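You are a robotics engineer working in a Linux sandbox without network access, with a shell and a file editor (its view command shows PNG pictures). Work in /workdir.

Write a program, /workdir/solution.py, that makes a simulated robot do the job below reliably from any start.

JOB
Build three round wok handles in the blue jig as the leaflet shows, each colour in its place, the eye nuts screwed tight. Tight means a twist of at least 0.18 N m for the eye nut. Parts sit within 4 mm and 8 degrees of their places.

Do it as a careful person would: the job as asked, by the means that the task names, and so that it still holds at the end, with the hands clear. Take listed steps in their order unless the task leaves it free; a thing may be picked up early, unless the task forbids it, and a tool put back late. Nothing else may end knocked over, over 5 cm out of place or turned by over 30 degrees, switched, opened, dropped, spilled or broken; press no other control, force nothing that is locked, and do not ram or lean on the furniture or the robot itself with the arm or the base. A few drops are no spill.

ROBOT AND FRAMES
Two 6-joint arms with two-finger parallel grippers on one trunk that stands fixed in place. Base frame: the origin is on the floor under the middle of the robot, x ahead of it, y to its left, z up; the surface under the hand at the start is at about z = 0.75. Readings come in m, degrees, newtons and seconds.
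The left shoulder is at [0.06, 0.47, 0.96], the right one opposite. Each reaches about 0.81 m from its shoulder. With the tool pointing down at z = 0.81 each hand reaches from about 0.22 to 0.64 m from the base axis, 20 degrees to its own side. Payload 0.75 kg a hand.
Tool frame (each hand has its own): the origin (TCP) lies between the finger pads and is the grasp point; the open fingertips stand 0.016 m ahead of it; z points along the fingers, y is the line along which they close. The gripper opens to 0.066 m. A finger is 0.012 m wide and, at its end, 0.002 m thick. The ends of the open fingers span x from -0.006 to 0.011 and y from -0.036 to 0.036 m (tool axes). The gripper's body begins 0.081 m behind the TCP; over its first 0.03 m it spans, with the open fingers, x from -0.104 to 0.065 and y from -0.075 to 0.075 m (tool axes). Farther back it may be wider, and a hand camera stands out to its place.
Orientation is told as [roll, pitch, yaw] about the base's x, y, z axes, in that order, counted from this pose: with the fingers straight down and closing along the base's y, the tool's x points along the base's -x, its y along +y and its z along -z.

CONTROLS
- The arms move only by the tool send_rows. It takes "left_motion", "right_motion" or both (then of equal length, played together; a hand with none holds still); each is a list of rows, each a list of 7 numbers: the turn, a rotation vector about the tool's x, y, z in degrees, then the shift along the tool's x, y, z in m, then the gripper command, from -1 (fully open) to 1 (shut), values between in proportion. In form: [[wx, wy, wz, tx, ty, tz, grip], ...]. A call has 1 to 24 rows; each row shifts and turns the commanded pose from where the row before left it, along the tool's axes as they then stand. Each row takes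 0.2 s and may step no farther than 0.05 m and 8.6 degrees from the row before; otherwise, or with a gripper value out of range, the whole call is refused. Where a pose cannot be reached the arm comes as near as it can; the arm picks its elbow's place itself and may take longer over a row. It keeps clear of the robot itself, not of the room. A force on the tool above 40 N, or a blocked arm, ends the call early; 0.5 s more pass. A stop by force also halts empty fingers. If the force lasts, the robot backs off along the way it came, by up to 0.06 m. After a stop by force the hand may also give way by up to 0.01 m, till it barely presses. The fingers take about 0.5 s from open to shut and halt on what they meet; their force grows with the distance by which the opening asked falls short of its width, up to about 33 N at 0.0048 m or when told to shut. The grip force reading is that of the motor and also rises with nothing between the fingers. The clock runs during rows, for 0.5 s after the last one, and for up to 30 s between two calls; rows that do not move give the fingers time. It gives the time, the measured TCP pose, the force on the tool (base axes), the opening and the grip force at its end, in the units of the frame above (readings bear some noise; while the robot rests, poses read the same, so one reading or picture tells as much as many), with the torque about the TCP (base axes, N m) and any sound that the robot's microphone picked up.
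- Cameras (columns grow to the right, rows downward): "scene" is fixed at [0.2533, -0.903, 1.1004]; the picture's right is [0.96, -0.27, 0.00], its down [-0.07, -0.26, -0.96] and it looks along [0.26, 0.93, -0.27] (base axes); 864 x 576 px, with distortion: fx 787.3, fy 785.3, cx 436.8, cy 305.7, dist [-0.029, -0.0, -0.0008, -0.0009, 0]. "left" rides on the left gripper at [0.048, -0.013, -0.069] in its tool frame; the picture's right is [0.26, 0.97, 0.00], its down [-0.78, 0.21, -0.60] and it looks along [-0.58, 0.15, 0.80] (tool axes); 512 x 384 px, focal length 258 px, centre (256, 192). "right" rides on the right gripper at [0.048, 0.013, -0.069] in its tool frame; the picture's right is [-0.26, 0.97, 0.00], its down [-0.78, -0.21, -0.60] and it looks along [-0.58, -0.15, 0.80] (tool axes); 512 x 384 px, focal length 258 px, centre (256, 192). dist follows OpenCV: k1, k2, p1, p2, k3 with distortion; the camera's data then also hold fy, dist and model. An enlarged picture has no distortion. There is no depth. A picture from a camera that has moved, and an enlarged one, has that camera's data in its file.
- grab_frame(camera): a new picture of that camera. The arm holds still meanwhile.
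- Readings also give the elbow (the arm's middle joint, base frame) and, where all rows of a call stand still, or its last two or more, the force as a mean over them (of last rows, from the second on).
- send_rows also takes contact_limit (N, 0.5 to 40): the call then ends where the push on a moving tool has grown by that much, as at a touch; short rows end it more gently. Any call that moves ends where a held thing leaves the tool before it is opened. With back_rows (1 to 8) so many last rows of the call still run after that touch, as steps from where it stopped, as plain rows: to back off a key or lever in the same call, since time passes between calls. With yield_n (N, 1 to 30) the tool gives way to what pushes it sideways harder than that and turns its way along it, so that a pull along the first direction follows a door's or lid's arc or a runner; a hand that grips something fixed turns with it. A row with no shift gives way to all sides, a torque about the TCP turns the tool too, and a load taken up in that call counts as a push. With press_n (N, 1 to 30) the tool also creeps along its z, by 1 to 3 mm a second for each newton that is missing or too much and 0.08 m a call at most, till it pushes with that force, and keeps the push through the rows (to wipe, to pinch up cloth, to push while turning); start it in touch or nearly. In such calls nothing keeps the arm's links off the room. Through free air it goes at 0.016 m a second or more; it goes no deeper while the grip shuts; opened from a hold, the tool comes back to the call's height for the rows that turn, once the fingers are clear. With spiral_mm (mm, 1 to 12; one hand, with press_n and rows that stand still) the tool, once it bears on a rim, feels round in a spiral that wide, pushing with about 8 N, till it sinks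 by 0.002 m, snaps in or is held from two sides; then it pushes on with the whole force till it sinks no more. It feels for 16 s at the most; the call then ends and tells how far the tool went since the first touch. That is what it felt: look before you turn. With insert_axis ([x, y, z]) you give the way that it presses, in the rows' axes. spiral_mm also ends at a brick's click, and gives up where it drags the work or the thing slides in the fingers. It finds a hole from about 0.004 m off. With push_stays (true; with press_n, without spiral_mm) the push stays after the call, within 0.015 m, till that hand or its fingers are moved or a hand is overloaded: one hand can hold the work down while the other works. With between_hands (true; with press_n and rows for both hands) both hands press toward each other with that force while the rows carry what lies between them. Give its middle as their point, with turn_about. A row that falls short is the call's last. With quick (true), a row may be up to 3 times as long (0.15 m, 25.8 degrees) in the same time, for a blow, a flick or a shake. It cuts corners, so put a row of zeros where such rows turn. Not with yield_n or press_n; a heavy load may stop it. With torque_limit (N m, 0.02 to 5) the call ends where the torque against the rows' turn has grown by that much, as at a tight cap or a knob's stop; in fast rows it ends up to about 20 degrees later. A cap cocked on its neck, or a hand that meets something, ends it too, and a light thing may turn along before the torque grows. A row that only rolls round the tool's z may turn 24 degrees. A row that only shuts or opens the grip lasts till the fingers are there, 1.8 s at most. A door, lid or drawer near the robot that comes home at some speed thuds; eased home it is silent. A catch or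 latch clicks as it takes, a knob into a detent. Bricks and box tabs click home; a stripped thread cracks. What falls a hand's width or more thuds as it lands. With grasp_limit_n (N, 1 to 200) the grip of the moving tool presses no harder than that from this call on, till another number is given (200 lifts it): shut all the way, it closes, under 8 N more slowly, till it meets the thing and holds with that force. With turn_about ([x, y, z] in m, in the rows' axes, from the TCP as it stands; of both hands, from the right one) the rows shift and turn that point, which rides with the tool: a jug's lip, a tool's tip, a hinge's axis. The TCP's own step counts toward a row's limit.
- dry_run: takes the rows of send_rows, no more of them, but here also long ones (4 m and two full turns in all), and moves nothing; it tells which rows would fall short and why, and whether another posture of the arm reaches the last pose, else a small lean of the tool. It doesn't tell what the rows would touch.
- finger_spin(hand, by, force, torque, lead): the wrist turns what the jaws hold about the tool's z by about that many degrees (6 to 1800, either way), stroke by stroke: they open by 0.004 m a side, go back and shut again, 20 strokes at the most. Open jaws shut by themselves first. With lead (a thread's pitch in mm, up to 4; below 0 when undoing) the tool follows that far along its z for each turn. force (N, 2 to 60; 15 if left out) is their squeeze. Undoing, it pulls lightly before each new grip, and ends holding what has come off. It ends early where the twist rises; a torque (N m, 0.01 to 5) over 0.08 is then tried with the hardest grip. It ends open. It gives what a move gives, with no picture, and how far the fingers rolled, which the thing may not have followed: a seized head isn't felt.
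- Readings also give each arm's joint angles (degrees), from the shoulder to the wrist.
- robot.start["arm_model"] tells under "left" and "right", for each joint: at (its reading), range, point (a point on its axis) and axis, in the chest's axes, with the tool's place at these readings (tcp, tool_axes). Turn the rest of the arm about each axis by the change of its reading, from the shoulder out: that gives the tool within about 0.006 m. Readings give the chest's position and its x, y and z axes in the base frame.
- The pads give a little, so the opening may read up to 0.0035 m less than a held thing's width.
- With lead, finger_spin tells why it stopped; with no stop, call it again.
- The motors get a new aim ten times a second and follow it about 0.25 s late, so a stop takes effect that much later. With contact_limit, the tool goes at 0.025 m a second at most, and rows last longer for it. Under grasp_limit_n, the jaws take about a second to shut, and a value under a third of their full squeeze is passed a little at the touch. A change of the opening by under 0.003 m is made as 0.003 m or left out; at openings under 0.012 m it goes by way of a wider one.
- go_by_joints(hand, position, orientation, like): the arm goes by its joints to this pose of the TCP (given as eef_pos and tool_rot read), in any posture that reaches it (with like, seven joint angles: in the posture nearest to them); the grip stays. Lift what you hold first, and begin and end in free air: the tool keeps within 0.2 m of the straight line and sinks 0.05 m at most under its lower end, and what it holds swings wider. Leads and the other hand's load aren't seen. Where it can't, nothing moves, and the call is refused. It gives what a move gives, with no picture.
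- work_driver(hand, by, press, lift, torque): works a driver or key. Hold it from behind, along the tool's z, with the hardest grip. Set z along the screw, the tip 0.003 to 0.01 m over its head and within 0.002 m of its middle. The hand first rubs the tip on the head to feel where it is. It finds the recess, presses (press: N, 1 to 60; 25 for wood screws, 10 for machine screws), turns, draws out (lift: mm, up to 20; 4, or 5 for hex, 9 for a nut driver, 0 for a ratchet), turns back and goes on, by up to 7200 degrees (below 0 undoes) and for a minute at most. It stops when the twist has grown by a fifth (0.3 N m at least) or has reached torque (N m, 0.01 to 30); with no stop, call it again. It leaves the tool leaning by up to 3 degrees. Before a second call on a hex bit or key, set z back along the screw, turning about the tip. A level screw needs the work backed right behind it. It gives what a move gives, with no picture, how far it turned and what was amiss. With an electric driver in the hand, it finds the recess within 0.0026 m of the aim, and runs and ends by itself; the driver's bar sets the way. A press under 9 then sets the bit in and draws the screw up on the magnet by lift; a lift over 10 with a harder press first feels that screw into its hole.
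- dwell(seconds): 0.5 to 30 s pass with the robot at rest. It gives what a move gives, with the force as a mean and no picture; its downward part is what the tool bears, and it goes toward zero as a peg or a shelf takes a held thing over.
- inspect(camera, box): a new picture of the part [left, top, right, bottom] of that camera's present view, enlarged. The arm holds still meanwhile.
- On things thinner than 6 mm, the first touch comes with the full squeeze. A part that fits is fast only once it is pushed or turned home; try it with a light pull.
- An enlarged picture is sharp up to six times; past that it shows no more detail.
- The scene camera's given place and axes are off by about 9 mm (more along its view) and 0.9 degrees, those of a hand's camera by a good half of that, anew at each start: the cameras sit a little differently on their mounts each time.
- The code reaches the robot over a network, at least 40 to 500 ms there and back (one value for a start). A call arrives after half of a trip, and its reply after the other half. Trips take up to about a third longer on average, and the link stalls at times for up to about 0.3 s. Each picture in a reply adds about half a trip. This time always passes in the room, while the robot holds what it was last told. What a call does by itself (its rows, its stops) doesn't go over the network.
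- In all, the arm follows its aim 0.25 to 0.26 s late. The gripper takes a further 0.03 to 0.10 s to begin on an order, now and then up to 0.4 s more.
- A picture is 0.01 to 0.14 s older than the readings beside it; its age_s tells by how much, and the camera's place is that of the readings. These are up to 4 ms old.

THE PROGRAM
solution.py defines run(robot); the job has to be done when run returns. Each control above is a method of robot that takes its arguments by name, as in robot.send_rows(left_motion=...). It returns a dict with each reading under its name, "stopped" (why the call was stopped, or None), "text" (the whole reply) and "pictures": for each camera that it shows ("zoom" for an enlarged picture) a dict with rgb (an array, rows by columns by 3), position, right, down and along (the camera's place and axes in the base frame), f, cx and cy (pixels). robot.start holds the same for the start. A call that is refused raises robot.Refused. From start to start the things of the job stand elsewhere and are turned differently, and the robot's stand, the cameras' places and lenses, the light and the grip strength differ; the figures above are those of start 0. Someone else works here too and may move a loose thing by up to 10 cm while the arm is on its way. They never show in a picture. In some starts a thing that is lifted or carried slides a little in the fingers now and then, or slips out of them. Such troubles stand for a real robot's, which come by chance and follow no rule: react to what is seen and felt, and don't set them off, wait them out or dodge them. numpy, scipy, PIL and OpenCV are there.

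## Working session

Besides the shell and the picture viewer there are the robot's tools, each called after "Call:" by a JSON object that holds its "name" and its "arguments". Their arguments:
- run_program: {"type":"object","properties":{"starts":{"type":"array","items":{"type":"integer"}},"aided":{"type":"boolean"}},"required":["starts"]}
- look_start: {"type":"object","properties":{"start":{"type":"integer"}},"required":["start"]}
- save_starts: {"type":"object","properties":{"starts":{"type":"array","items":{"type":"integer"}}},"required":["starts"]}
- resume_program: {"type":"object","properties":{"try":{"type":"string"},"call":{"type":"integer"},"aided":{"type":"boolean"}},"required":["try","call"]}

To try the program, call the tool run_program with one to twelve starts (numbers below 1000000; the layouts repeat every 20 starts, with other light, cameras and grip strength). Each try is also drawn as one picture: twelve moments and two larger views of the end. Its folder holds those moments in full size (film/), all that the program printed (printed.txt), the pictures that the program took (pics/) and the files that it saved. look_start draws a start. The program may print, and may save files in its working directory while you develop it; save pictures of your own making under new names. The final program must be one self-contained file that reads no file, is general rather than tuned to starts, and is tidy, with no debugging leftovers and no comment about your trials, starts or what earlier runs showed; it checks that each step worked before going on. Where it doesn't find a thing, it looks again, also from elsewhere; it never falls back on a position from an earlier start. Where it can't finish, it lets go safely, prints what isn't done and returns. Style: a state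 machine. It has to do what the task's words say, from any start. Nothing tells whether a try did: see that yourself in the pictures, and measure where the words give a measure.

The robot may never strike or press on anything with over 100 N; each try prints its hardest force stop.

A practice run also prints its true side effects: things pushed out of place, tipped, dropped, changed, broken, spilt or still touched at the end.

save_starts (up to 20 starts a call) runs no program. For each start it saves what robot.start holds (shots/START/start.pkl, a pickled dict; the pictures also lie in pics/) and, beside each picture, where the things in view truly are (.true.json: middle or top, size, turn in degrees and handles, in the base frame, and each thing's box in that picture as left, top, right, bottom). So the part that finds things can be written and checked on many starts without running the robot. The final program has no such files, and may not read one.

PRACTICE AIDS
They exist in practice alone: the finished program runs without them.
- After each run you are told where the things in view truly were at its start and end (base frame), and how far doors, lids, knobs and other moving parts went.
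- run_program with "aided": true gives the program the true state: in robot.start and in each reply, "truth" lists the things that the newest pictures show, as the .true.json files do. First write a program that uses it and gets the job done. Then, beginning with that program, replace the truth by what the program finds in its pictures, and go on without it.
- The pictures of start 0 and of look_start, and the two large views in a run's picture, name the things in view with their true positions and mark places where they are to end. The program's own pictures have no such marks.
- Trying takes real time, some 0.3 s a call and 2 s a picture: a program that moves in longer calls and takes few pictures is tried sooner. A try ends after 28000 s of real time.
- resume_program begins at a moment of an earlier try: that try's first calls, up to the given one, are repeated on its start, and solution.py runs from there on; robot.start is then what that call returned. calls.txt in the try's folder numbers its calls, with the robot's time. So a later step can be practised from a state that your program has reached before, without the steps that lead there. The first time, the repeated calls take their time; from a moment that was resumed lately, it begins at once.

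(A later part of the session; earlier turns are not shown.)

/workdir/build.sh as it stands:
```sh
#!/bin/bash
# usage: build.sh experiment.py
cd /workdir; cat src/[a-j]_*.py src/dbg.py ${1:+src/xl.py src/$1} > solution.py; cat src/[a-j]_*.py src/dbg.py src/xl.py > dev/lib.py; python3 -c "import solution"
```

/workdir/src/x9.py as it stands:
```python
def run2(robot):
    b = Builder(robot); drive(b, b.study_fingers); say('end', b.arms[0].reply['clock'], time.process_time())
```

```bash
cd /workdir && cat src/h_bench.py
```

```text
# ---------------------------------------------------------------- the bench

# One carry of a part: with which arm and grip, to which pose, and to which of the jig's places (None: the table).
Move = namedtuple("Move", "cost arm part grip target place")
Post = namedtuple("Post", "cost arm pose")
NO_MOVE, RELAY_COST = Move(np.inf, *[None] * 5), 8


def cheapest(moves):
    return min(moves, key=lambda move: move.cost, default=NO_MOVE)


class Bench:
    """What is known of the jig, the parts and the hands, and the ways to move and look among them."""
    HOVER, LIFT, HEADROOM = 13 * MM, 40 * MM, 0.95

    def __init__(self, robot):
        self.robot = robot
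        self.arms = [Arm(robot, side) for side in ("left", "right")]
        self.parts = [Part(kind, colour) for kind in LEAFLET for colour in kind.colours]
        self.jig, self.fixtures, self.views, self.rounds = None, np.zeros((0, 3)), [], 0
        self.move, self.in_hand = NO_MOVE, None

    # ---- where things are

    def other(self, arm):
        return self.arms[arm is self.arms[0]]

    def nearest(self, point):
        return min(self.arms, key=lambda arm: level_distance(arm.shoulder, point))

    def seat(self, kind, place):
        return moved(self.jig @ frame(JIG.mouth(place)), UP * (JIG.floor - JIG.height + kind.seat))

    def entry(self, kind, place):
        """Where the foot of a part meets the pocket or the rod's tip."""
        return apply(self.jig, JIG.mouth(place)) if kind is RODS else apply(self.seat(RODS, place), UP * ROD.height)

    def seated(self, kind, place):
        return next((part for part in self.parts if part.kind is kind and part.place == place), None)

    def missing(self):
        return [part for part in self.parts if part.pose is None]

    def obstacles(self, but=None):
        return np.vstack([self.fixtures] + [part.skin() for part in self.parts if part is not but and part.pose is not None])

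    def hand(self, arm):
        loaded = self.in_hand is not None and arm is self.move.arm
        return Hand(arm, arm.width, apply(self.in_hand, self.move.part.kind.shape.skin[::3]) if loaded else None)

    def surroundings(self, arm):
        other = self.other(arm)
        return np.vstack([self.obstacles(None if self.in_hand is None else self.move.part), self.hand(other).skin(other.pose)])

    def tiles(self, middle, reach):
        """The middles of the table's tiles that are within reach of a point and of an arm, and not under the jig."""
        tiles = np.array(list(product(np.arange(0.22, 0.8, TILE), np.arange(-0.6, 0.5, TILE), [TABLE])))
        under_jig = (abs(apply(inverse(self.jig), tiles)[:, :2]) < (JIG.half_x - TILE / 3, JIG.half_y - TILE / 3)).all(1)
        reachable = np.min([level_distance(tiles, arm.shoulder) for arm in self.arms], axis=0) < 0.79
        return tiles[reachable & ~under_jig & (level_distance(tiles, middle) < reach)]

    # ---- getting about

    def check_hold(self):
        if self.in_hand is not None:
            _, arm, part, grip, _, _ = self.move
            part.pose = arm.pose @ self.in_hand
            if not grip.girth - min(5 * MM, 0.7 * grip.girth) < arm.width < grip.girth + 3 * MM:
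                self.in_hand = None
                raise Trouble("the %s is not in the fingers" % part)

    def travel(self, arm, goal):
        """Takes a hand to the goal around everything else. The joints' friction can feign a push, so a stop is tried again."""
        for pace in (0.04, 0.02, 0.01):
            if alike(arm.pose, goal, 15 * MM, 5 * DEG):
                return
            arm.go(*route(arm, self.hand(arm), goal, self.surroundings(arm)), pace=pace)
            self.check_hold()
        if not alike(arm.pose, goal, 25 * MM, 10 * DEG):
            raise Trouble("the %s arm is stopped on its way" % arm.side)

    def park(self, arm):
        side = np.sign(arm.shoulder[1])
        self.travel(arm, frame((0.33, side * 0.33, 1.03), hand_axes(-side * 25 * DEG, 0)))

    def posts(self, arm, point, slant, more_obstacles=()):
        """Free poses from which a hand's camera has a close view of the point, the best one for each direction."""
        hand, obstacles, posts = Hand(arm, arm.OPENING), np.vstack([self.surroundings(arm), *more_obstacles]), []
        screens = self.obstacles()
        screens = screens[(level_distance(screens, point) > 0.03) & (screens[:, 2] > point[2] + 3 * MM)] - point
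        for swing in np.arange(-60, 61, 15) * DEG:
            ways = product(np.array([0, 7, 14]) * DEG, (0.24, 0.28, 0.32, 0.38))
            for cost, extra, distance in sorted((extra + 4 * distance, extra, distance) for extra, distance in ways):
                pose = arm.viewing(point, hand_axes(arm.bearing(point) + swing, slant + extra), distance, -6 * DEG)
                if hand.clearance(pose, obstacles) > 25 * MM and arm.can_take(pose, stretch=arm.EASY_STRETCH):
                    ray = unit((pose @ arm.mount)[:3, 3] - point)
                    screened = (np.linalg.norm(np.cross(screens, ray), axis=1) < 14 * MM) & (screens @ ray > 0)
                    posts.append(Post(cost + 0.6 * abs(swing) + 3 * screened.any(), arm, pose))
                    break
        return sorted(posts, key=lambda post: post.cost)

    def crossed_posts(self, pairs, point, choice):
        """One of the best of these pairs of posts, by how handy they are and how squarely their views of the point cross."""
        def cost(pair):
            first, second = (unit((point - (post.pose @ post.arm.mount)[:3, 3]) * (1, 1, 0)) for post in pair)
            return pair[0].cost + pair[1].cost + 3 * (first @ second) ** 2

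        best = sorted(pairs, key=cost)[:3]
        return list(best[choice % len(best)])

    def watch(self, post, point):
        """An enlarged picture of the point from a post."""
        holder = self.other(post.arm)
        post.arm.set_jaws(post.arm.OPENING)
        self.travel(post.arm, post.pose)
        view = post.arm.look(point, np.clip(np.linalg.norm((post.pose @ post.arm.mount)[:3, 3] - point) / 0.075, 3, 5))
        view.leave_out_fingers(holder.pose, holder.width)
        return view

    def glance(self, arm, point, swing, lean, distance):
        """Adds a picture of the point from high above, taken from the free pose that is nearest to the one asked for."""
        hand, obstacles = Hand(arm, arm.OPENING), self.surroundings(arm)
        changes = product(np.arange(0, 0.19, 0.03), np.arange(0, 41, 5) * DEG)
        for farther, extra in sorted(changes, key=lambda change: 4 * change[0] + change[1]):
            pose = arm.viewing(point, hand_axes(arm.bearing(point) + swing, lean + extra), distance + farther, 16 * DEG)
            if (pose[2, 3] > self.HEADROOM and hand.clearance(pose, obstacles) > 25 * MM
                    and arm.can_take(pose, 20 * DEG, arm.EASY_STRETCH)):
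                arm.set_jaws(arm.OPENING)
                self.travel(arm, pose)
                self.views.append(arm.look())
                return

    def look_around(self):
        """Adds pictures of the whole bench, from other angles in each round."""
        spots = (0.34, 0.38), (0.5, 0.38), (0.66, 0.36), (0.66, 0.2), (0.5, 0.2), (0.34, 0.26), (0.34, 0.12), (0.38, 0), (0.62, 0.03)
        for arm in self.arms:
            self.park(self.other(arm))
            for k, (x, y) in enumerate(spots):
                swing = (-1) ** (k + self.rounds) * (15 + 7 * self.rounds % 20) * DEG
                self.glance(arm, np.array([x, np.sign(arm.shoulder[1]) * y - 0.06, TABLE]), swing, -10 * DEG, 0.33)
        self.rounds += 1

    # ---- choosing a move

    def best_move(self, arm, part, target, place, more_obstacles=(), cramped=False):
        """The least awkward way for that arm to bring the part to the target."""
        kind, held, best = part.kind, held_in_cramped_room(part.kind) if cramped else part.kind, NO_MOVE
        if max(level_distance(arm.shoulder, pose[:3, 3]) for pose in (part.pose, target)) > 0.79:
            return best
        hand, obstacles = Hand(arm, held.opening), np.vstack([self.obstacles(part), *more_obstacles])
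        foot = target[:3, 3] if place is None or kind is RODS else self.entry(kind, place) - UP * 12 * MM
        swings = np.arange(-105, 106, 15) * DEG
        if kind is NUTS:
            azimuths = part.yaw + np.array([0, np.pi]) + cramped * np.pi / 2
        else:
            azimuths = arm.bearing(part.foot) + (np.r_[swings, swings + 7.5 * DEG] if cramped else swings)
        keyed = place is not None if kind is RODS else place is None and kind is NUTS

        def cost(point, azimuth, lean, rise, drop=0.0):
            grip = grip_pose(held, point, azimuth, lean)
            total = strain(arm, hand, [grip, backed_off(grip, STAND_OFF / 2), moved(grip, UP * rise)], obstacles)
            return total + ((drop - descent(arm, hand, grip, obstacles, drop, 15 * MM)) / 0.06) ** 2 if total < best.cost else total

        for lean in np.arange(kind.leans[0], kind.leans[3] + 1e-6, 4 * DEG):
            least = ((lean - kind.leans[1]) / (12 * DEG)) ** 2 + 10 * (lean > kind.leans[2] + DEG) + 6 * cramped
            if least > best.cost:
                continue
            if keyed:
                turns = yaw_of(target) - part.yaw + np.arange(0, 2 * np.pi, kind.shape.period)
                endings = [min((cost(foot, azimuth + by, lean, 35 * MM), azimuth + by) for by in turns) for azimuth in azimuths]
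            else:
                lasts = arm.bearing(foot) + (swings[8:10] if kind is NUTS else swings[3:-3] if place is not None else swings[1:-1])
                endings = [min((cost(foot, last, lean, 25 * MM, foot[2] - target[2, 3]), last) for last in lasts)] * len(azimuths)
            for azimuth, (ending, last) in zip(azimuths, endings):
                total = least + ending
                total += cost(part.foot, azimuth, lean, self.LIFT) if total < best.cost else 0
                if total < best.cost:
                    grip = Grip(inverse(part.pose) @ grip_pose(held, part.foot, azimuth, lean), held.opening, held.girth)
                    best = Move(total, arm, part, grip, upright(target[:3, 3], part.yaw + last - azimuth), place)
        return best

    def free_spots(self, part, arms, distance=0.42):
        """Points on the table with room around them, about that far from the shoulders of these arms, the best first."""
        obstacles = self.obstacles(part)
        spots = [np.array([x, y, TABLE]) for x in np.arange(0.31, 0.44, 0.02) for y in self.jig[1, 3] + np.arange(-0.37, 0.36, 0.02)]
        spots.sort(key=lambda spot: 0.3 * max(abs(level_distance(spot, arm.shoulder) - distance) for arm in arms)
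                   - min(level_distance(obstacles, spot).min(), 0.075))
        return spots[:6]

    def stations(self, part, arms):
        """Poses in which a part can wait on the table for any of these arms."""
        return [upright(spot, np.mean([arm.bearing(spot) % np.pi for arm in arms])) for spot in self.free_spots(part, arms)]

    def any_move(self, part, target, place):
        """The best move of the part to the target, by either arm and with either grip."""
        return cheapest(self.best_move(arm, part, target, place, cramped=cramped) for arm in self.arms for cramped in (False, True))

    def early_move(self):
        """A move that fetches a part from where the growing handles would bar the way to it, if there is such a part."""
        for part in self.parts:
            if part.kind is not RODS and part.foot[0] > self.jig[0, 3]:
                steps = [kind for kind in LEAFLET if kind.seat <= part.kind.seat]
                handles = [apply(self.seat(kind, place), kind.shape.skin) for kind in steps for place in range(3)]
                move = self.best_move(self.nearest(part.foot), part, self.stations(part, [self.nearest(part.foot)])[0], None)
                if move.cost > RELAY_COST:
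                    move = cheapest([move, self.any_move(part, self.stations(part, self.arms)[0], None)])
                if move.cost < np.inf and move.cost + 3 < self.best_move(move.arm, part, move.target, None, handles).cost:
                    return move
        return NO_MOVE

    def clearing_move(self, part):
        """A move that takes away a standing neighbour of the part."""
        standing = [other for other in self.parts if other.kind is not RODS and other.place is None and not is_fallen(other.pose)]
        return cheapest(self.any_move(other, self.stations(other, self.arms)[0], None)
                        for other in standing if other is not part and level_distance(other.middle, part.middle) < 0.08)

    def followed_by(self, first, choose_second):
        """The move, with the cost added of the one that must follow it."""
        part, pose = first.part, first.part.pose
        part.pose = first.target
        second = choose_second()
        part.pose = pose
        return first._replace(cost=first.cost + RELAY_COST + second.cost)

    def next_move(self, part, place, spare_pockets):
        """The first move on the part's easiest way to its place: straight there, or to where the other arm takes over."""
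        goal = self.seat(part.kind, place)
        best = cheapest(self.best_move(arm, part, goal, place) for arm in self.arms)
        if part.kind is RODS:
            stations = [(self.seat(RODS, pocket), pocket) for pocket in spare_pockets]
        else:
            stations = [(station, None) for station in self.stations(part, self.arms)]
        for station in stations if best.cost > RELAY_COST else ():
            first = self.best_move(self.nearest(part.foot), part, *station)
            if first.cost > 2 * RELAY_COST:
                first = self.any_move(part, *station)
            if first.cost + RELAY_COST < best.cost:
                best = cheapest([best, self.followed_by(first, lambda: self.best_move(self.nearest(goal[:3, 3]), part, goal, place))])
        return best

    # ---- choosing a move for a part that has fallen over or slid

    def standing_room(self, arm, part):
        """Poses in which the arm might stand the part on the table."""
        spots = [spot for distance in (0.42, 0.52, 0.62) for spot in self.free_spots(part, [arm], distance)[::3]]
        return [upright(spot, yaw) for spot in spots for yaw in np.arange(0, 2 * np.pi, 15 * DEG)]

    def lying_room(self, arm, part):
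        """Poses in which the arm might lay the part on the table."""
        return [lying(part.kind, spot, arm.bearing(spot) + swing * DEG)
                for spot in self.free_spots(part, [arm], 0.38)[::5] for swing in (-60, -30, 0, 30, 60)]

    def put_down(self, arm, part, grip, targets):
        """The best of the moves that put the part, held with that grip, down in one of these poses."""
        hand, obstacles, moves = Hand(arm, grip.opening), self.obstacles(part), []
        for target in targets:
            tool = target @ grip.pose
            cost = strain(arm, hand, [tool, moved(tool, UP * 25 * MM), backed_off(tool, STAND_OFF)], obstacles)
            if cost < np.inf and level_distance(apply(target, part.kind.shape.skin[::7])[:, None], obstacles).min() > 15 * MM:
                moves.append(Move(cost, arm, part, grip, target, None))
        return cheapest(moves)

    def shift_fallen(self, part, ways, room):
        """The best move of a lying part into room(arm, part). A way to take it is a lean along its axis, and half a turn or none."""
        repose, obstacles, moves = part.kind.repose, self.obstacles(part), []
        waist, azimuth = apply(part.pose, UP * repose.waist), np.arctan2(part.pose[1, 2], part.pose[0, 2])
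        opening = repose.girth + 13 * MM
        for arm in self.arms:
            hand, options = Hand(arm, opening), []
            for lean, half_turn in ways:
                tool = pinch(waist, TABLE + 0.5 * MM, 6 * MM, azimuth + half_turn * np.pi, lean * DEG)
                cost = strain(arm, hand, [tool, moved(tool, UP * self.LIFT), backed_off(tool, STAND_OFF)], obstacles)
                options.append((cost + abs(lean) / 60, tool))
            for cost, tool in sorted(options, key=lambda option: option[0])[:2]:
                if cost < np.inf:
                    move = self.put_down(arm, part, Grip(inverse(part.pose) @ tool, opening, repose.girth), room(arm, part))
                    moves.append(move._replace(cost=move.cost + cost))
        return cheapest(moves)

    def righting_move(self, part):
        """The move that stands a lying part up, or that first lays it where this is easier."""
        def stand_up():
            return self.shift_fallen(part, [(-43, 0), (-46, 0), (-49, 0)], self.standing_room)

        best = stand_up()
        if part.kind.repose.reversible:
            pose, part.pose = part.pose, part.pose @ frame(UP * part.kind.shape.height, turn((np.pi, 0, 0)))
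            other = stand_up()
            best, part.pose = (other, part.pose) if other.cost < best.cost else (best, pose)
        if best.cost > 2 * RELAY_COST:
            first = self.shift_fallen(part, list(product((-30, -15, 0, 15, 30), (0, 1))), self.lying_room)
            if first.cost < np.inf:
                best = cheapest([best, self.followed_by(first, stand_up)])
        return best
```

```bash
cd /workdir && sed -n 1,260p src/i_job.py
```

```text
# ---------------------------------------------------------------- the job

class Builder(Bench):
    """A state machine: each state is a method that does one step, checks it and returns the next state."""
    TIGHT, SLOT, ROUND_RING = 0.42, 5 * MM, 50 * MM
    MOST_TROUBLES, MOST_SEARCHES, MOST_STROKES = 16, 4, 28

    def __init__(self, robot):
        super().__init__(robot)
        self.order, self.tight, self.eyes = [0, 1, 2], set(), []
        self.troubles, self.searches, self.misses, self.looks, self.strokes = 0, 0, 0, 0, 0
        self.bias, self.begun, self.snug, self.twisted = np.zeros(3), False, False, False

    def step(self, state):
        try:
            return state()
        except (Trouble, self.robot.Refused) as trouble:
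            print("Trouble:", trouble)
            say('TROUBLE', state.__name__, trouble)
            self.troubles += 1
            if state == self.clear_hands:
                return self.report
            return self.recover if self.troubles < self.MOST_TROUBLES + 2 * (self.in_hand is not None) else self.clear_hands

    def work(self):
        state = self.study_fingers
        while state is not None:
            state = self.step(state)

    # ---- getting to know the bench

    def study_fingers(self):
        for arm in self.arms:
            self.park(arm)
        for arm in self.arms:
            side = np.sign(arm.shoulder[1])
            for x, y in ((0.45, 0.27), (0.38, 0.2), (0.5, 0.35)):
                self.travel(arm, frame((x, side * y, 1.02), hand_axes(-side * 30 * DEG, -10 * DEG)))
                views = []
                for width in (0.024, arm.OPENING):
                    arm.set_jaws(width)
                    views += [arm.look(), arm.look(apply(arm.pose, (3 * MM, 0, 8 * MM)), 2)]
                if find_mount(arm, views):
                    break
            else:
                raise Trouble("the %s camera does not make out the fingers" % arm.side)
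        return self.survey

    def survey(self):
        self.views = []
        self.look_around()
        jig = find_jig(self.views)
        if jig is None:
            raise Trouble("the jig is not in sight")
        for arm in self.arms[::-1]:
            self.park(self.other(arm))
            for swing, lean in ((0, 0), (50, 15), (80, 0), (50, -20), (0, -22), (-50, -20), (-80, 0), (-50, 15), (0, 25)):
                self.glance(arm, apply(jig, UP * JIG.height), swing * DEG, lean * DEG, 0.25)
        self.jig = calibrate(self.arms, self.views, jig)
        if self.jig is None:
            raise Trouble("the jig cannot be measured")
        self.fixtures = np.vstack([apply(self.jig, JIG.skin()), self.jig[:3, 3] + NEXT_WORKPLACE])
        return self.take_stock

    def take_stock(self):
        find_parts(self.views, self.parts, self.tiles(self.jig[:3, 3], np.inf), fallen_too=self.begun)
        if self.missing():
            print("Not in sight:", ", ".join(map(str, self.missing())))
            return self.search_everywhere
        if not self.begun:
            rods = np.array([part.foot for part in self.parts if part.kind is RODS])
            self.fixtures = np.vstack([self.fixtures] + [circle(0.025, foot + UP * 0.016, 8 * MM)[0] for foot in rods])
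            self.order.sort(key=lambda place: -level_distance(self.entry(RODS, place), rods.mean(0)))
        self.begun, self.searches = True, 0
        return self.plan

    def plan(self):
        self.move, self.strokes, self.snug, self.twisted = NO_MOVE, 0, False, False
        kind = next((kind for kind in LEAFLET if not all(self.seated(kind, place) for place in self.order)), None)
        if kind is None or self.troubles >= self.MOST_TROUBLES:
            return self.clear_hands
        if self.missing():
            return self.search_everywhere
        for part in self.parts:
            if is_fallen(part.pose):
                return self.begin(self.righting_move(part), part)
        if all(part.place is None for part in self.parts) and (move := self.early_move()).cost < np.inf:
            return self.begin(move, move.part)
        places = [place for place in self.order if not self.seated(kind, place)]
        for place in places:
            later = self.order[self.order.index(place) + 1:] if kind is RODS else []
            spare = [pocket for pocket in later if pocket in places]
            parts = [part for part in self.parts if part.kind is kind and part.colour == kind.colours[place] and part.place in [None] + later]
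            move = cheapest(self.next_move(part, place, spare) for part in parts)
            if move.cost < np.inf:
                break
        return self.begin(move, parts[0])

    def begin(self, move, part):
        self.move = move if move.cost < np.inf else self.clearing_move(part)
        if self.move.cost == np.inf:
            self.lose_track(part, "is out of both hands' reach")
        return self.approach

    def lose_track(self, part, reason):
        self.move = NO_MOVE._replace(part=part)
        raise Trouble("the %s %s" % (part, reason))

    # ---- taking a part

    def approach(self):
        _, arm, part, grip, _, _ = self.move
        self.park(self.other(arm))
        self.travel(arm, backed_off(part.pose @ grip.pose, STAND_OFF))
        arm.set_jaws(grip.opening)
        view = arm.look() if part.kind is RODS else arm.look(part.middle, 2)
        if part.place is not None:
            view.leave_out(apply(self.seat(RODS, part.place), corners(9 * MM, 9 * MM, 0)))
        step, support = resting(view, part.kind.shape, part.pose, 16 * MM, by_size=part.kind.shape not in (ROD, NUT))
        note(view, [(part.kind.shape, shifted_on_table(part.kind.shape, part.pose, step))])
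        say('  standing', step * (1e3, 1e3, 1e3, 1 / DEG), '%.2f' % support, tr(self.robot, part.kind.name, part.foot))
        if support < 0.8 * part.kind.plain:
            raise Trouble("the %s is not where it was" % part)
        part.pose = shifted_on_table(part.kind.shape, part.pose, step)
        as_planned = np.hypot(*step[:2]) < 14 * MM and arm.stretch(part.pose @ grip.pose) < arm.FULL_STRETCH + 3 * MM
        return self.grasp if as_planned else self.plan

    def grasp(self):
        """Shuts the jaws on the part, a little higher each time they meet something wider than its girth, and lifts it."""
        _, arm, part, grip, _, _ = self.move
        tool = part.pose @ grip.pose
        arm.go(backed_off(tool, 16 * MM), pace=0.02)
        arm.settle(backed_off(tool, 10 * MM), 1.5 * MM, 4 * MM)
        for rise in (0, 2 * MM, 4 * MM):
            arm.set_jaws(grip.opening)
            arm.settle(moved(tool, UP * rise), 1.5 * MM, 1.2 * MM)
            arm.shut()
            say('  grip off', difference(tool, arm.pose)[:3] * 1e3, arm.width)
            if arm.width < grip.girth + 3 * MM:
                break
        self.in_hand, part.place = inverse(arm.pose) @ part.pose, None
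        self.in_hand[1, 3] = 0
        self.check_hold()
        arm.go(moved(arm.pose, UP * self.LIFT), pace=0.02)
        self.look_in_hand()
        return self.carry

    def look_in_hand(self):
        """Makes sure of the held part and of how it sits in the fingers, and returns the picture."""
        self.check_hold()
        _, arm, part, grip, _, _ = self.move
        view = arm.look(apply(part.pose, UP * 4 * MM), 2)
        pose, support = in_fingers(view, part.kind.shape, self.in_hand)
        note(view, [(part.kind.shape, view.camera @ inverse(arm.mount) @ pose)])
        say('  in hand', difference(self.in_hand, pose)[:3] * 1e3, difference(self.in_hand, pose)[3:] / DEG, '%.2f' % support, arm.width, tr(self.robot, part.kind.name, part.foot))
        if support > 0.3:
            self.in_hand = pose
            self.check_hold()
        planned, now = inverse(grip.pose), self.in_hand
        if np.linalg.norm((now - planned)[:3, 3]) > 8 * MM + part.kind.shape.height / 4 or now[:3, 2] @ planned[:3, 2] < np.cos(12 * DEG):
            raise Trouble("the %s has slid in the fingers" % part)
        return view

    def holding(self, pose):
        """The tool's pose that gives the held part this pose."""
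        return pose @ inverse(self.in_hand)

    def carry(self):
        _, arm, part, _, target, place = self.move
        foot = target[:3, 3] if place is None else self.entry(part.kind, place)
        self.travel(arm, self.holding(frame(foot + UP * (self.HOVER + 10 * MM), target[:3, :3])))
        arm.settle(frame(foot + UP * self.HOVER, target[:3, :3]), 3 * MM, 4 * MM, self.in_hand)
        self.misses = 0
        return self.set_down if place is None else self.post_watcher

    def set_down(self):
        _, arm, part, grip, target, _ = self.move
        self.look_in_hand()
        arm.settle(self.holding(moved(target, UP * 8 * MM)), 3 * MM, 4 * MM)
        arm.sink(self.holding(target)[2, 3] - 2 * MM, 4 * MM)
        self.check_hold()
        part.pose = moved(target, (part.foot - target[:3, 3]) * (1, 1, 0))
        self.let_go(grip.opening)
        return self.plan

    def let_go(self, opening):
        arm = self.move.arm
        arm.set_jaws(opening)
        self.in_hand = None
        arm.go(backed_off(arm.pose, STAND_OFF), pace=0.02)

    # ---- fitting a part

    def post_watcher(self):
        _, arm, part, _, target, place = self.move
        if self.misses > 7:
            raise Trouble("the %s does not go on" % part)
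        entry, hand = self.entry(part.kind, place), Hand(arm, arm.OPENING)
        lowered = moved(arm.pose, UP * (target[2, 3] - part.foot[2]))
        sweep = [hand.skin(pose) for pose in (between(arm.pose, lowered, 0.5), lowered, backed_off(lowered, STAND_OFF))]
        posts = self.posts(self.other(arm), entry, (15 if part.kind is RODS else 28) * DEG, sweep)
        if len(posts) < 1 + (part.kind is RODS):
            raise Trouble("there is no place to watch the %s from" % part)
        if part.kind is RODS or self.misses // 2 % 2 and len(posts) > 1:
            pairs = combinations(posts, 2)
        else:
            pairs = product([Post(0, arm, arm.pose)], posts)
        self.eyes = self.crossed_posts(pairs, entry, self.misses // (2 if part.kind is RODS else 4))
        self.looks = 0
        return self.align

    def measure(self):
        """The held part's pose, as two crossed views show it against its entry. None if that is unclear."""
        _, arm, part, _, _, place = self.move
        shape, entry = part.kind.shape, self.entry(part.kind, place)
        if part.kind is RODS:
            mark, spins = (MOUTH, frame(entry, self.jig[:3, :3])), (0, 7, -7, 16, -16, 27, -27, 39, -39)
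        else:
            mark, spins = (CROWN if part.kind is NUTS else TIP, frame(entry)), (0,)
        own_view = self.look_in_hand()
        guess, sideways, readings, supports = arm.pose @ self.in_hand, [], [], []
        self.eyes.reverse()
        for post in self.eyes:
            view = own_view if post.arm is arm else self.watch(post, entry + UP * 12 * MM)
            held, held_support = spun_sighting(view, shape, guess, 2 * MM if post.arm is arm else 7 * MM, spins)
            view.leave_out(apply(held, shape.skin))
            found, mark_support = sighting(view, *mark, 6 * MM, 1 * DEG, 1 * DEG)
            note(view, [(shape, held), (mark[0], found)])
            sideways.append(unit(np.cross(UP, entry - view.camera[:3, 3]))[:2])
            readings.append([sideways[-1] @ (held - found)[:2, 3], sideways[-1] @ (held - found)[:2, 2],
                             wrapped(yaw_of(held) - yaw_of(guess) - yaw_of(found) + yaw_of(mark[1]), np.pi / 2)])
            supports += [held_support, mark_support]
        (shift, tilt, _), spins = np.linalg.solve(sideways, readings).T, np.array(readings)[:, 2]
        spin = (spins[0] + wrapped(spins[1] - spins[0], np.pi / 2) / 2) * (part.kind is RODS)
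        say('  measure', shift * 1e3, 'bias', (shift + entry[:2] - guess[:2, 3]) * 1e3, 'tilt', tilt / DEG, (tilt - guess[:2, 2]) / DEG, 'spin', np.array(readings)[:, 2] / DEG, 'sup', np.array(supports), 'det %.2f' % np.linalg.det(sideways))
        if min(supports) < 0.25:
            return None
        self.in_hand = self.in_hand @ upright((0, 0, 0), spin)
        return frame((*entry[:2] + shift, guess[2, 3]), turn((-tilt[1], tilt[0], 0)) @ turn(UP * (yaw_of(guess) + spin)))

    def align(self):
        """Measures the held part and brings it to where a dip of the shoulder lands it on its entry."""
        _, arm, part, _, _, place = self.move
        seen = self.measure()
        self.looks += 1
        if seen is None or self.looks > 5:
            self.misses += 2
            return self.post_watcher
        entry, load = self.entry(part.kind, place), inverse(arm.pose) @ seen
        self.bias = (arm.pose @ self.in_hand - seen)[:3, 3]
        yaw = yaw_of(seen) - wrapped(yaw_of(seen) - yaw_of(self.jig), np.pi / 2) * (part.kind is RODS)
        if not arm.can_take(upright(entry + UP * self.HOVER, yaw) @ inverse(load), 6 * DEG):
            raise Trouble("the hand cannot line the %s up" % part)
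        for attempt in range(12):
            now = arm.pose @ load
            gap = now[2, 3] - entry[2]
            landing = (arm.chain(arm.dipped(gap) + arm.offsets) @ load)[:3, 3]
            askew = np.linalg.norm(difference(now, upright(entry, yaw))[3:])
            say('    miss', (landing - entry)[:2] * 1e3, 'gap %.1f askew %.1f' % (gap * 1e3, askew / DEG))
            if level_distance(landing, entry) < part.kind.leeway * (1 + attempt / 20) and askew < 2.2 * DEG and 2 * MM < gap < 22 * MM:
```

```bash
cd /workdir && sed -n 261,520p src/i_job.py; cat src/x13.py src/dbg.py
```

```text
                return self.insert if alike(seen, now, 8 * MM, 4 * DEG) else self.align
            slant = (arm.chain(arm.dipped(self.HOVER) + arm.offsets) @ load - now)[:3, 3]
            arm.go(upright(entry - slant, yaw) @ inverse(load))
            self.check_hold()
        return self.align

    def insert(self):
        _, arm, part, grip, target, place = self.move
        entry = self.entry(part.kind, place)
        entered = arm.sink(self.holding(frame(entry, part.pose[:3, :3]))[2, 3] - 9 * MM)
        self.check_hold()
        say('  entered', entered, '%.1f' % ((part.foot[2] - entry[2]) * 1e3), tr(self.robot, part.kind.name, entry))
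        if part.kind is NUTS:
            watcher = next(post for post in self.eyes[::-1] if post.arm is not arm)
            entered = 1.5 * MM < self.nut_depth(self.watch(watcher, entry), part.pose) < 6 * MM
        if not entered:
            self.misses += 1
            arm.dip(part.foot[2] - entry[2] - self.HOVER)
            return self.post_watcher
        if part.kind is NUTS:
            return self.start_thread
        depth = descent(arm, Hand(arm, grip.opening), arm.pose, self.obstacles(part), part.foot[2] - target[2, 3] - 2 * MM, 2 * MM)
        say('  deeper %.0f fall %.0f' % (depth * 1e3, (part.foot[2] - depth - target[2, 3]) * 1e3))
        if depth:
            arm.go(moved(arm.pose, -UP * depth), pace=0.008)
        part.pose, part.place = upright(target[:3, 3], yaw_of(self.jig)), place
        self.let_go(grip.opening)
        return self.verify

    def views_of_seat(self):
        """Pictures of the move's place by the other hand, from one side after another."""
        watcher, point = self.other(self.move.arm), self.move.part.middle
        if level_distance(watcher.pose[:3, 3], point) < 0.3 and self.move.part.kind is not NUTS:
            yield self.watch(Post(0, watcher, watcher.pose), point)
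        for post in self.posts(watcher, point, 28 * DEG)[:3]:
            yield self.watch(post, point)

    def verify(self):
        """Looks whether the part has come down on its seat."""
        part = self.move.part
        for view in self.views_of_seat():
            pose, support = sighting(view, part.kind.shape, part.pose, 6 * MM, 1 * DEG)
            note(view, [(part.kind.shape, pose)])
            say('  verify', (pose - part.pose)[:3, 3] * 1e3, '%.2f' % support, tr(self.robot, part.kind.name, part.foot))
            if support > 0.42 and abs(pose - part.pose)[2, 3] < 3.5 * MM:
                print("The %s is at place %d." % (part, part.place + 1))
                return self.plan
        self.lose_track(part, "is not on its seat")

    # ---- screwing a nut down

    def nut_depth(self, view, guess):
        """How far a view from the side shows the nut to be down over the rod's tip; zero if it is not on it."""
        entry = self.entry(NUTS, self.move.place)
        nut, nut_support = spun_sighting(view, NUT, guess, 7 * MM, [0, 12, -12] + list(range(30, 160, 20)))
        view.leave_out(apply(nut, NUT.skin))
        crown, crown_support = sighting(view, CROWN, frame(entry), 6 * MM, 1 * DEG)
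        note(view, [(NUT, nut), (CROWN, crown)])
        sight = unit(entry - view.camera[:3, 3])
        sideways = unit(np.cross(UP, sight))
        aside, depth = np.array([sideways, np.cross(sight, sideways) / np.hypot(*sight[:2])]) @ (crown - nut)[:3, 3]
        say('  on tip: aside %.1f sunk %.1f' % (aside * 1e3, depth * 1e3), '%.2f %.2f' % (nut_support, crown_support))
        return depth * (abs(aside) < 2 * MM and min(nut_support, crown_support) > 0.3)

    def start_thread(self):
        _, arm, part, _, _, place = self.move
        self.park(self.other(arm))
        arm.relax()
        part.place, self.in_hand = place, None
        return self.screw

    def nut_foot(self):
        """Where the strokes so far should have brought the nut's foot."""
        return self.entry(NUTS, self.move.place) - UP * min(3.5 + self.strokes / 2, 9) * MM

    def round_ring(self, axes=None):
        """The tool's pose that has the top of the nut's ring between the pads: with these axes, or at the start of a stroke."""
        axes = (self.move.target @ self.move.grip.pose)[:3, :3] if axes is None else axes
        return frame(self.nut_foot() + self.bias + UP * (NUT.eye_height + NUT.ring - 1.5 * MM), axes)

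    def screw(self):
        """Drives the nut on to the end of a half turn. The fingers barely hold its ring, so that a leaning hand does not drag it."""
        arm = self.move.arm
        arm.set_jaws(self.SLOT)
        stopped = arm.roll(np.pi - arm.rolled(self.round_ring()), torque_limit=0.12)
        say('  stroke', self.strokes, '%.0f %.2f' % (arm.rolled(self.round_ring()) / DEG, arm.twist()), arm.width, (arm.pose - self.round_ring())[:3, 3] * 1e3)
        self.snug = bool(stopped) or arm.twist() > 0.22 or self.strokes > 12
        return self.wind_back

    def wind_back(self):
        """Opens the jaws, turns back, and looks whether the nut has followed the fingers."""
        _, arm, part, _, _, _ = self.move
        self.strokes, expected = self.strokes + 1, jaw_heading(arm.pose) + 5 * DEG
        if self.strokes > self.MOST_STROKES:
            raise Trouble("the %s does not get tight" % part)
        arm.set_jaws(self.ROUND_RING)
        arm.roll(-arm.rolled(self.round_ring()))
        arm.settle(self.round_ring(), 2 * MM, 2.5 * MM)
        guess = upright(self.nut_foot() + self.bias, expected)
        view = arm.look(apply(guess, UP * 15 * MM), 2)
        pose, support = spun_sighting(view, NUT, guess, 5 * MM, range(0, 180, 15))
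        note(view, [(NUT, pose)])
        say('  wound back: lag %.0f phase %.0f %.2f' % (wrapped(yaw_of(pose) - expected, np.pi) / DEG, roll_into_plane(arm.pose, yaw_of(pose)) / DEG, support), (pose - guess)[:3, 3] * 1e3)
        if support < 0.3:
            raise Trouble("the %s is not between the fingers" % part)
        part.pose = upright(self.nut_foot(), yaw_of(pose))
        if self.snug or abs(wrapped(part.yaw - expected, np.pi)) > 25 * DEG:
            return self.face_ring
        if abs(phase := roll_into_plane(arm.pose, part.yaw)) > 15 * DEG:
            arm.roll(phase)
        return self.screw

    def face_ring(self):
        """Leans the hand as nearly in the ring's plane as it can, where a hard grip is true, and takes the ring."""
        _, arm, part, _, _, _ = self.move
        hand, obstacles, options = Hand(arm, self.ROUND_RING), self.obstacles(part), [(np.inf, arm.pose)]
        most = np.arccos(-self.round_ring()[2, 2]) + 9 * DEG
        for swing, lean in product(np.arange(-60, 61, 10) * DEG, np.arange(4 * DEG, most, 4 * DEG)):
            pose = self.round_ring(hand_axes(arm.bearing(part.foot) + swing, lean))
            pose = pose @ upright((0, 0, 0), wrapped(roll_into_plane(pose, part.yaw), np.pi))
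            askew = abs((pose @ upright((0, 0, 0), 10 * DEG))[2, 1])
            options.append((0.3 * strain(arm, hand, [pose], obstacles) + (askew / (6 * DEG)) ** 2 + lean, pose))
        goal = min(options, key=lambda option: option[0])[1]
        say('  face: lean %.0f askew %.0f stretch %.3f' % (np.arccos(-goal[2, 2]) / DEG, goal[2, 1] / DEG, arm.stretch(goal)))
        arm.go(goal, pace=0.02)
        arm.settle(goal, 1.5 * MM, 2 * MM)
        arm.shut()
        return self.tighten

    def tighten(self):
        """Turns the nut on in small steps till the twist is there. It counts only while the grip is still true to the ring."""
        _, arm, part, _, target, _ = self.move
        for step in range(12):
            arm.roll(4 * DEG)
            say('    step', '%.0f %.2f' % (jaw_heading(arm.pose) / DEG, arm.twist()), arm.width, (arm.pose - self.round_ring())[:3, 3] * 1e3)
            if arm.twist() > self.TIGHT:
                break
        part.pose = upright(target[:3, 3], jaw_heading(arm.pose))
        self.snug, self.twisted = arm.twist() > 0.2, step < 4
        return self.leave_nut if self.twisted else self.wind_back

    def leave_nut(self):
        self.let_go(self.ROUND_RING)
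        self.move.arm.unwind()
        return self.verify_nut

    def verify_nut(self):
        """Looks from the side whether the nut is on its rod, and whether it is all the way down."""
        _, _, part, _, _, place = self.move
        deepest = 0
        for view in self.views_of_seat():
            deepest = max(deepest, self.nut_depth(view, part.pose))
            if self.twisted and deepest > 7.5 * MM:
                print("The %s at place %d is tight." % (part, place + 1))
                self.tight.add(place)
                return self.plan
            if not self.twisted and deepest > 1.5 * MM:
                break
        if deepest < 1.5 * MM:
            self.lose_track(part, "is not on its rod")
        return self.return_to_nut if self.strokes < self.MOST_STROKES else self.plan

    def return_to_nut(self):
        arm, self.snug, self.twisted = self.move.arm, False, False
        self.park(self.other(arm))
        self.travel(arm, backed_off(self.round_ring(), STAND_OFF))
        arm.go(self.round_ring(), pace=0.02)
        return self.wind_back

    # ---- troubles and the end

    def recover(self):
        """Chooses the way on after a trouble."""
        _, arm, part, _, target, place = self.move
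        if self.jig is None:
            return self.study_fingers
        if part is None:
            return self.search_everywhere
        if arm is None:
            return self.search_nearby
        if self.in_hand is not None:
            return self.put_aside
        if place is not None and part.place is None and level_distance(part.foot, target[:3, 3]) < 0.025:
            part.pose, part.place = upright(target[:3, 3], yaw_of(self.jig)), place
        if part.place is not None and part.kind is NUTS:
            return self.leave_nut
        arm.set_jaws(arm.width + 12 * MM)
        self.park(arm)
        return self.search_nearby if part.place is None else self.verify

    def put_aside(self):
        """Chooses where to stand the held part as it now sits in the fingers, so that it can be taken anew."""
        _, arm, part, grip, _, _ = self.move
        self.park(self.other(arm))
        grip = grip._replace(pose=inverse(self.in_hand))
        move = self.put_down(arm, part, grip, self.standing_room(arm, part))
        if move.cost == np.inf and part.kind.repose:
            move = self.put_down(arm, part, grip, self.lying_room(arm, part))
        if move.cost == np.inf:
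            raise Trouble("there is no way to put the %s down" % part)
        self.move = move
        return self.carry

    def search_nearby(self):
        part, spot = self.move.part, np.r_[self.move.part.middle[:2], TABLE]
        part.pose, part.place, self.move, self.views = None, None, NO_MOVE, []
        for arm in (self.other(self.nearest(spot)), self.nearest(spot)):
            self.park(self.other(arm))
            for swing, ahead in ((-35, 0.05), (0, -0.06), (35, 0.05)):
                self.glance(arm, spot + heading(arm.bearing(spot)) * ahead, swing * DEG, -10 * DEG, 0.3)
        find_parts(self.views, self.parts, self.tiles(spot, 0.15), fallen_too=True)
        note(self.views[-1], [])
        say('  truth', tr(self.robot, part.kind.name, spot))
        return self.plan

    def search_everywhere(self):
        """Looks over the whole bench; from the second time on, all loose parts are told apart anew."""
        self.searches, self.move, self.views = self.searches + 1, NO_MOVE, []
        if self.searches > self.MOST_SEARCHES:
            return self.clear_hands
        self.look_around()
        for part in self.parts:
            if self.searches > 1 and part.place is None:
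                part.pose = None
        return self.take_stock

    def clear_hands(self):
        """Lowers a part that is still held till it rests on something, opens the jaws and takes both hands away."""
        _, arm, part, _, _, _ = self.move
        if self.in_hand is not None:
            arm.sink(arm.pose[2, 3] + TABLE - apply(arm.pose @ self.in_hand, part.kind.shape.skin)[:, 2].min(), 4 * MM)
        if arm is not None:
            self.let_go(arm.width + 12 * MM)
        for arm in self.arms:
            self.park(arm)
        return self.report

    def report(self):
        undone = ["%s at place %d" % (kind.name, place + 1) for kind in LEAFLET for place in range(3)
                  if not self.seated(kind, place) or kind is NUTS and place not in self.tight]
        print("Not done: %s." % ", ".join(undone) if undone else "The three handles are built.")
        return None


def run(robot):
    Builder(robot).work()
def run2(robot):
    """Recovery practice: the jaws are opened on purpose during some carries."""
    b = Builder(robot); rng = np.random.default_rng(int(np.asarray(robot.start['pictures']['left']['rgb']).sum())); st = dict(n=None, drops=0)
    send, grasp = Arm.send, Builder.grasp
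    def send2(arm, rows, **o):
        if st['n'] is not None and b.in_hand is not None and arm is b.move.arm:
            if st['n'] < len(rows):
                n = max(0, min(st['n'], len(rows) - 3)); rows = [r[:6] + [arm.grip - 2 * (n <= k < n + 3) * .8] for k, r in enumerate(rows)]
                say('DROP', b.move.part, 'row', st['n'], 'of', len(rows), arm.pose[:3, 3]); st['n'] = None; st['drops'] += 1
            else: st['n'] -= len(rows)
        return send(arm, rows, **o)
    def grasp2(self):
        self.troubles = min(self.troubles, 9); st['n'] = None
        p = {RODS.name: .08, GUARDS.name: .4, LONGS.name: .3, BANDS.name: .3, ENDS.name: .4, NUTS.name: .4}[self.move.part.kind.name]
        if not is_fallen(self.move.part.pose) and rng.random() < p: st['n'] = int(rng.integers(7, 19))
        return grasp(self)
    grasp2.__name__ = 'grasp'; Arm.send, Builder.grasp = send2, grasp2; Builder.MOST_TROUBLES = 13; Builder.MOST_SEARCHES = 2
    Builder.start_thread0 = Builder.start_thread
    drive(b, b.study_fingers); say('end', b.arms[0].reply['clock'], time.process_time())


# ======== development only
import pickle, time, sys, os
np.set_printoptions(precision=2, suppress=True, linewidth=200)
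LOG = []
_OUT = None
NCALL = [0]
def say(*a):
    global _OUT
    if _OUT is None: _OUT = open('out.txt', 'w')
    _OUT.write('[%d] ' % NCALL[0] + ' '.join(str(x) for x in a) + '\n'); _OUT.flush()
def jpg(rgb): return cv2.imencode('.jpg', np.asarray(rgb), [1, 97, cv2.IMWRITE_JPEG_SAMPLING_FACTOR, cv2.IMWRITE_JPEG_SAMPLING_FACTOR_444])[1]
class Spy:
    def __init__(s, robot): s._r = robot; s.start = robot.start; s.Refused = robot.Refused; s.truth = {}; s.npic = 0; s.dumped = 0
    def __getattr__(s, name):
        f = getattr(s._r, name)
        def call(**kw):
            r = f(**kw); NCALL[0] += 1
            if r.get('stopped'): say('STOP', name, r['stopped'])
            if r.get('truth'): s.last_truth = r['truth']
            if 'heard' in r['text']: say('HEARD', r['text'].split('heard')[1][:60])
            LOG.append(dict(kind='call', n=NCALL[0], name=name, kw=kw, r={k: v for k, v in r.items() if k != 'pictures'}))
            return r
        return call
_vinit = View.__init__
def _v(self, picture, arm, joints, width):
    _vinit(self, picture, arm, joints, width); self.n = NCALL[0]
    if RECORD: LOG.append(dict(kind='pic', n=NCALL[0], side=arm.side, joints=joints.copy(), width=width, pic={**picture, 'rgb': jpg(picture['rgb'])}, offsets=arm.offsets.copy(), mount=arm.mount.copy()))
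RECORD = True
View.__init__ = _v
def dump(robot=None):
    pickle.dump(dict(log=LOG, start={k: v for k, v in robot.start.items()} if robot else None), open('log.pkl', 'wb'))
def draw(view, sights, scale=1, gamma=.7):
    im = cv2.resize((255 * (view.rgb[..., ::-1] / 255.) ** gamma).astype(np.uint8), None, fx=scale, fy=scale, interpolation=cv2.INTER_CUBIC)
    for c in cv2.findContours(view.free, cv2.RETR_LIST, cv2.CHAIN_APPROX_SIMPLE)[0]: cv2.polylines(im, [(c * scale).astype(np.int32)], True, (255, 0, 255), 1)
    for s in sights:
        if s.view is view:
            for u in contour(s, 5)[1]: cv2.circle(im, tuple(((u + .5) * scale * 16 - 8).round().astype(int).tolist()), 10, (0, 255, 0), -1, cv2.LINE_AA, 4)
    cv2.putText(im, str(getattr(view, 'n', '')), (4, 16), 0, .5, (0, 0, 255), 1)
    return im
def note(view, items, name='v'):
    if RECORD: cv2.imwrite('%04d_%s.jpg' % (view.n, name), draw(view, [Sight(view, s, inverse(view.camera) @ T) for s, T in items]))
```

```bash
cd /workdir && sed -i 's/except (Trouble, self.robot.Refused) as trouble:/except (Trouble, self.robot.Refused, np.linalg.LinAlgError) as trouble:/' src/i_job.py && ./build.sh x9.py && cd dev && cat t19.py t33.py && (timeout 550 python3 t19.py 0 2 4 5 6 > /tmp/t19a.txt 2>&1 &  timeout 550 python3 t19.py 8 9 10 12 13 > /tmp/t19b.txt 2>&1; wait; tail -n 12 /tmp/t19a.txt /tmp/t19b.txt | cut -c1-260)
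```

```text
from off import *
lib.say=lambda *a:None
for st in sys.argv[1:]:
    b=from_truth2(Fake(pickle.load(open(f'/workdir/shots/{st}/start.pkl','rb'))),st); out=[]; t=time.time()
    for k in range(40):
        try:
            if b.plan()==b.clear_hands: break
        except Trouble as e: out.append(str(e)+str([(p.foot,round(p.yaw/DEG)) for p in b.parts if p.place is None and p.kind.name in str(e)])); break
        m=b.move; tool=m.part.pose@m.grip.pose; out.append('%s:%s>%s l%.0f c%.0f'%(m.arm.side[0],m.part.kind.name.split()[1],m.place,np.arccos(-tool[2,2])/DEG,m.cost))
        m.part.pose,m.part.place=m.target,m.place
    print('start',st,len(out),' | '.join(o for o in out if not o.endswith(('c0','c1','c2','c3'))),'%.0fs'%(time.time()-t),flush=True)
from off import *
lib.say=lambda *a:None
rng=np.random.default_rng(int(sys.argv[1]))
for kind in map(LEAFLET.__getitem__,map(int,sys.argv[2:])):
  out=[]; t=time.time()
  for n in range(10):
    b=from_truth2(Fake(pickle.load(open(f'/workdir/shots/0/start.pkl','rb'))),0)
    for k in LEAFLET[:LEAFLET.index(kind)]:
        for i,p in enumerate([p for p in b.parts if p.kind is k]): p.pose,p.place=b.seat(k,i),i
    p=[p for p in b.parts if p.kind is kind][0]
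    while True:
        p.pose=lying(kind,np.array([rng.uniform(.25,.58),rng.uniform(-.35,.3),TABLE]),rng.uniform(0,6.28))
        if level_distance(p.skin()[::5,None],b.obstacles(p)).min()>.012: break
    s='%s %.0f:'%(p.middle[:2],np.arctan2(p.pose[1,2],p.pose[0,2])/DEG)
    for k in range(4):
        m=b.righting_move(p); s+=' %s%.0f'%(m.arm.side[0] if m.arm else '-',m.cost)
        if m.cost==np.inf: break
        p.pose=m.target
        if not is_fallen(p.pose): break
    out.append(s)
  print(kind.name,' | '.join(out),'%.0fs'%(time.time()-t),flush=True)
==> /tmp/t19a.txt <==
start 0 22 l:rod>1 l38 c10 | l:guard>None l22 c8 | l:guard>1 l38 c5 | r:grip>2 l46 c4 | r:grip>0 l46 c7 | l:band>None l22 c8 | l:band>1 l38 c4 | r:end>0 l46 c6 | r:nut>1 l28 c4 | r:nut>None l8 c13 74s
start 2 22 l:rod>1 l38 c10 | l:guard>None l22 c8 | l:guard>1 l38 c4 | l:guard>0 l38 c10 | r:grip>0 l46 c7 | l:band>None l22 c8 | r:end>0 l46 c6 | r:nut>1 l28 c7 | r:nut>None l8 c14 87s
start 4 24 l:rod>1 l38 c10 | l:guard>None l22 c8 | l:guard>1 l38 c5 | r:grip>0 l46 c6 | l:band>None l18 c8 | r:end>0 l42 c5 | r:nut>1 l28 c5 | r:nut>None l8 c13 77s
start 5 21 l:rod>1 l38 c10 | l:guard>1 l38 c4 | r:grip>0 l42 c5 | l:band>None l22 c8 | l:band>1 l38 c4 | r:end>0 l42 c4 | r:nut>1 l28 c5 | r:nut>None l8 c13 51s
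start 6 22 l:band>None l30 c8 | l:rod>1 l34 c10 | l:guard>1 l38 c4 | r:grip>0 l50 c7 | l:band>None l22 c8 | r:end>0 l46 c6 | r:nut>1 l28 c8 | r:nut>None l8 c14 59s

==> /tmp/t19b.txt <==
start 8 23 l:guard>None l46 c28 | l:rod>1 l38 c10 | l:guard>1 l42 c5 | r:grip>0 l50 c8 | l:band>None l22 c8 | l:band>1 l38 c5 | r:end>0 l46 c6 | r:nut>1 l28 c5 | r:nut>None l8 c13 69s
start 9 22 l:rod>1 l38 c10 | l:guard>None l22 c8 | l:guard>1 l42 c5 | l:guard>0 l34 c8 | r:grip>0 l46 c6 | l:band>None l22 c8 | l:band>1 l38 c4 | r:end>0 l42 c5 | r:nut>1 l28 c5 | r:nut>None l8 c13 83s
start 10 23 l:guard>None l30 c5 | l:rod>1 l38 c10 | l:guard>1 l38 c4 | r:grip>0 l42 c6 | l:band>None l22 c8 | r:end>0 l42 c5 | r:nut>1 l28 c5 | r:nut>None l8 c12 54s
start 12 24 r:band>None l30 c9 | l:rod>0 l38 c10 | l:rod>0 l38 c10 | l:guard>None l22 c8 | l:guard>None l22 c9 | r:grip>2 l42 c4 | l:band>None l22 c8 | r:nut>0 l24 c5 107s
start 13 24 l:rod>1 l38 c10 | l:guard>None l22 c8 | l:guard>1 l42 c5 | r:grip>0 l42 c6 | l:band>None l22 c8 | l:band>1 l38 c4 | r:end>0 l42 c4 | r:nut>1 l28 c5 | r:nut>None l8 c14 67s
```

```bash
cd /workdir && sed -i 's/return self.shift_fallen(part, \[(-43, 0), (-46, 0), (-49, 0)\], self.standing_room)/return self.shift_fallen(part, [(-43, 0), (-46, 0), (-49, 0), (43, 1), (46, 1), (49, 1)], self.standing_room)/' src/h_bench.py && cp dev/lib.py /tmp/lib_old.py && cd dev && (timeout 280 python3 t33.py 1 5 2 > /tmp/a.txt 2>&1 & sleep 5; cd .. ; ./build.sh x9.py; cd dev; timeout 280 python3 t33.py 1 5 2 > /tmp/b.txt 2>&1; wait; cat /tmp/a.txt /tmp/b.txt)
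```

```text
eye nut [0.42 0.27] 52: l9 | [0.26 0.14] -166: l24 l8 | [0.36 0.16] 109: l22 l8 | [ 0.32 -0.18] -90: -inf | [ 0.34 -0.03] -7: l18 l9 | [0.57 0.12] -165: -inf | [ 0.42 -0.27] -136: -inf | [ 0.26 -0.01] 165: l22 l8 | [0.27 0.07] -53: r12 | [ 0.45 -0.18] -58: -inf 9s
long grip [ 0.42 -0.02] -89: l20 l7 | [0.3  0.18] -114: l2 | [ 0.51 -0.23] -71: -inf | [ 0.31 -0.3 ] -52: r4 | [0.53 0.22] 170: l16 l2 | [ 0.34 -0.35] -128: r2 | [0.32 0.07] -70: l15 l7 | [ 0.57 -0.25] 174: -inf | [0.26 0.09] -29: l15 l7 | [0.33 0.15] 76: l2 14s
eye nut [0.42 0.27] 52: l10 | [0.26 0.14] -166: l24 l8 | [0.36 0.16] 109: l22 l8 | [ 0.32 -0.18] -90: -inf | [ 0.34 -0.03] -7: l18 l9 | [0.57 0.12] -165: -inf | [ 0.42 -0.27] -136: -inf | [ 0.26 -0.01] 165: l22 l8 | [0.27 0.07] -53: l17 l9 | [ 0.45 -0.18] -58: -inf 11s
long grip [ 0.42 -0.02] -89: l7 | [0.3  0.18] -114: r2 | [ 0.51 -0.23] -71: r4 | [ 0.31 -0.3 ] -52: r5 | [0.53 0.22] 170: l16 l2 | [ 0.34 -0.35] -128: r2 | [0.32 0.07] -70: r2 | [ 0.57 -0.25] 174: -inf | [0.26 0.09] -29: l15 l7 | [0.33 0.15] 76: r2 12s
```

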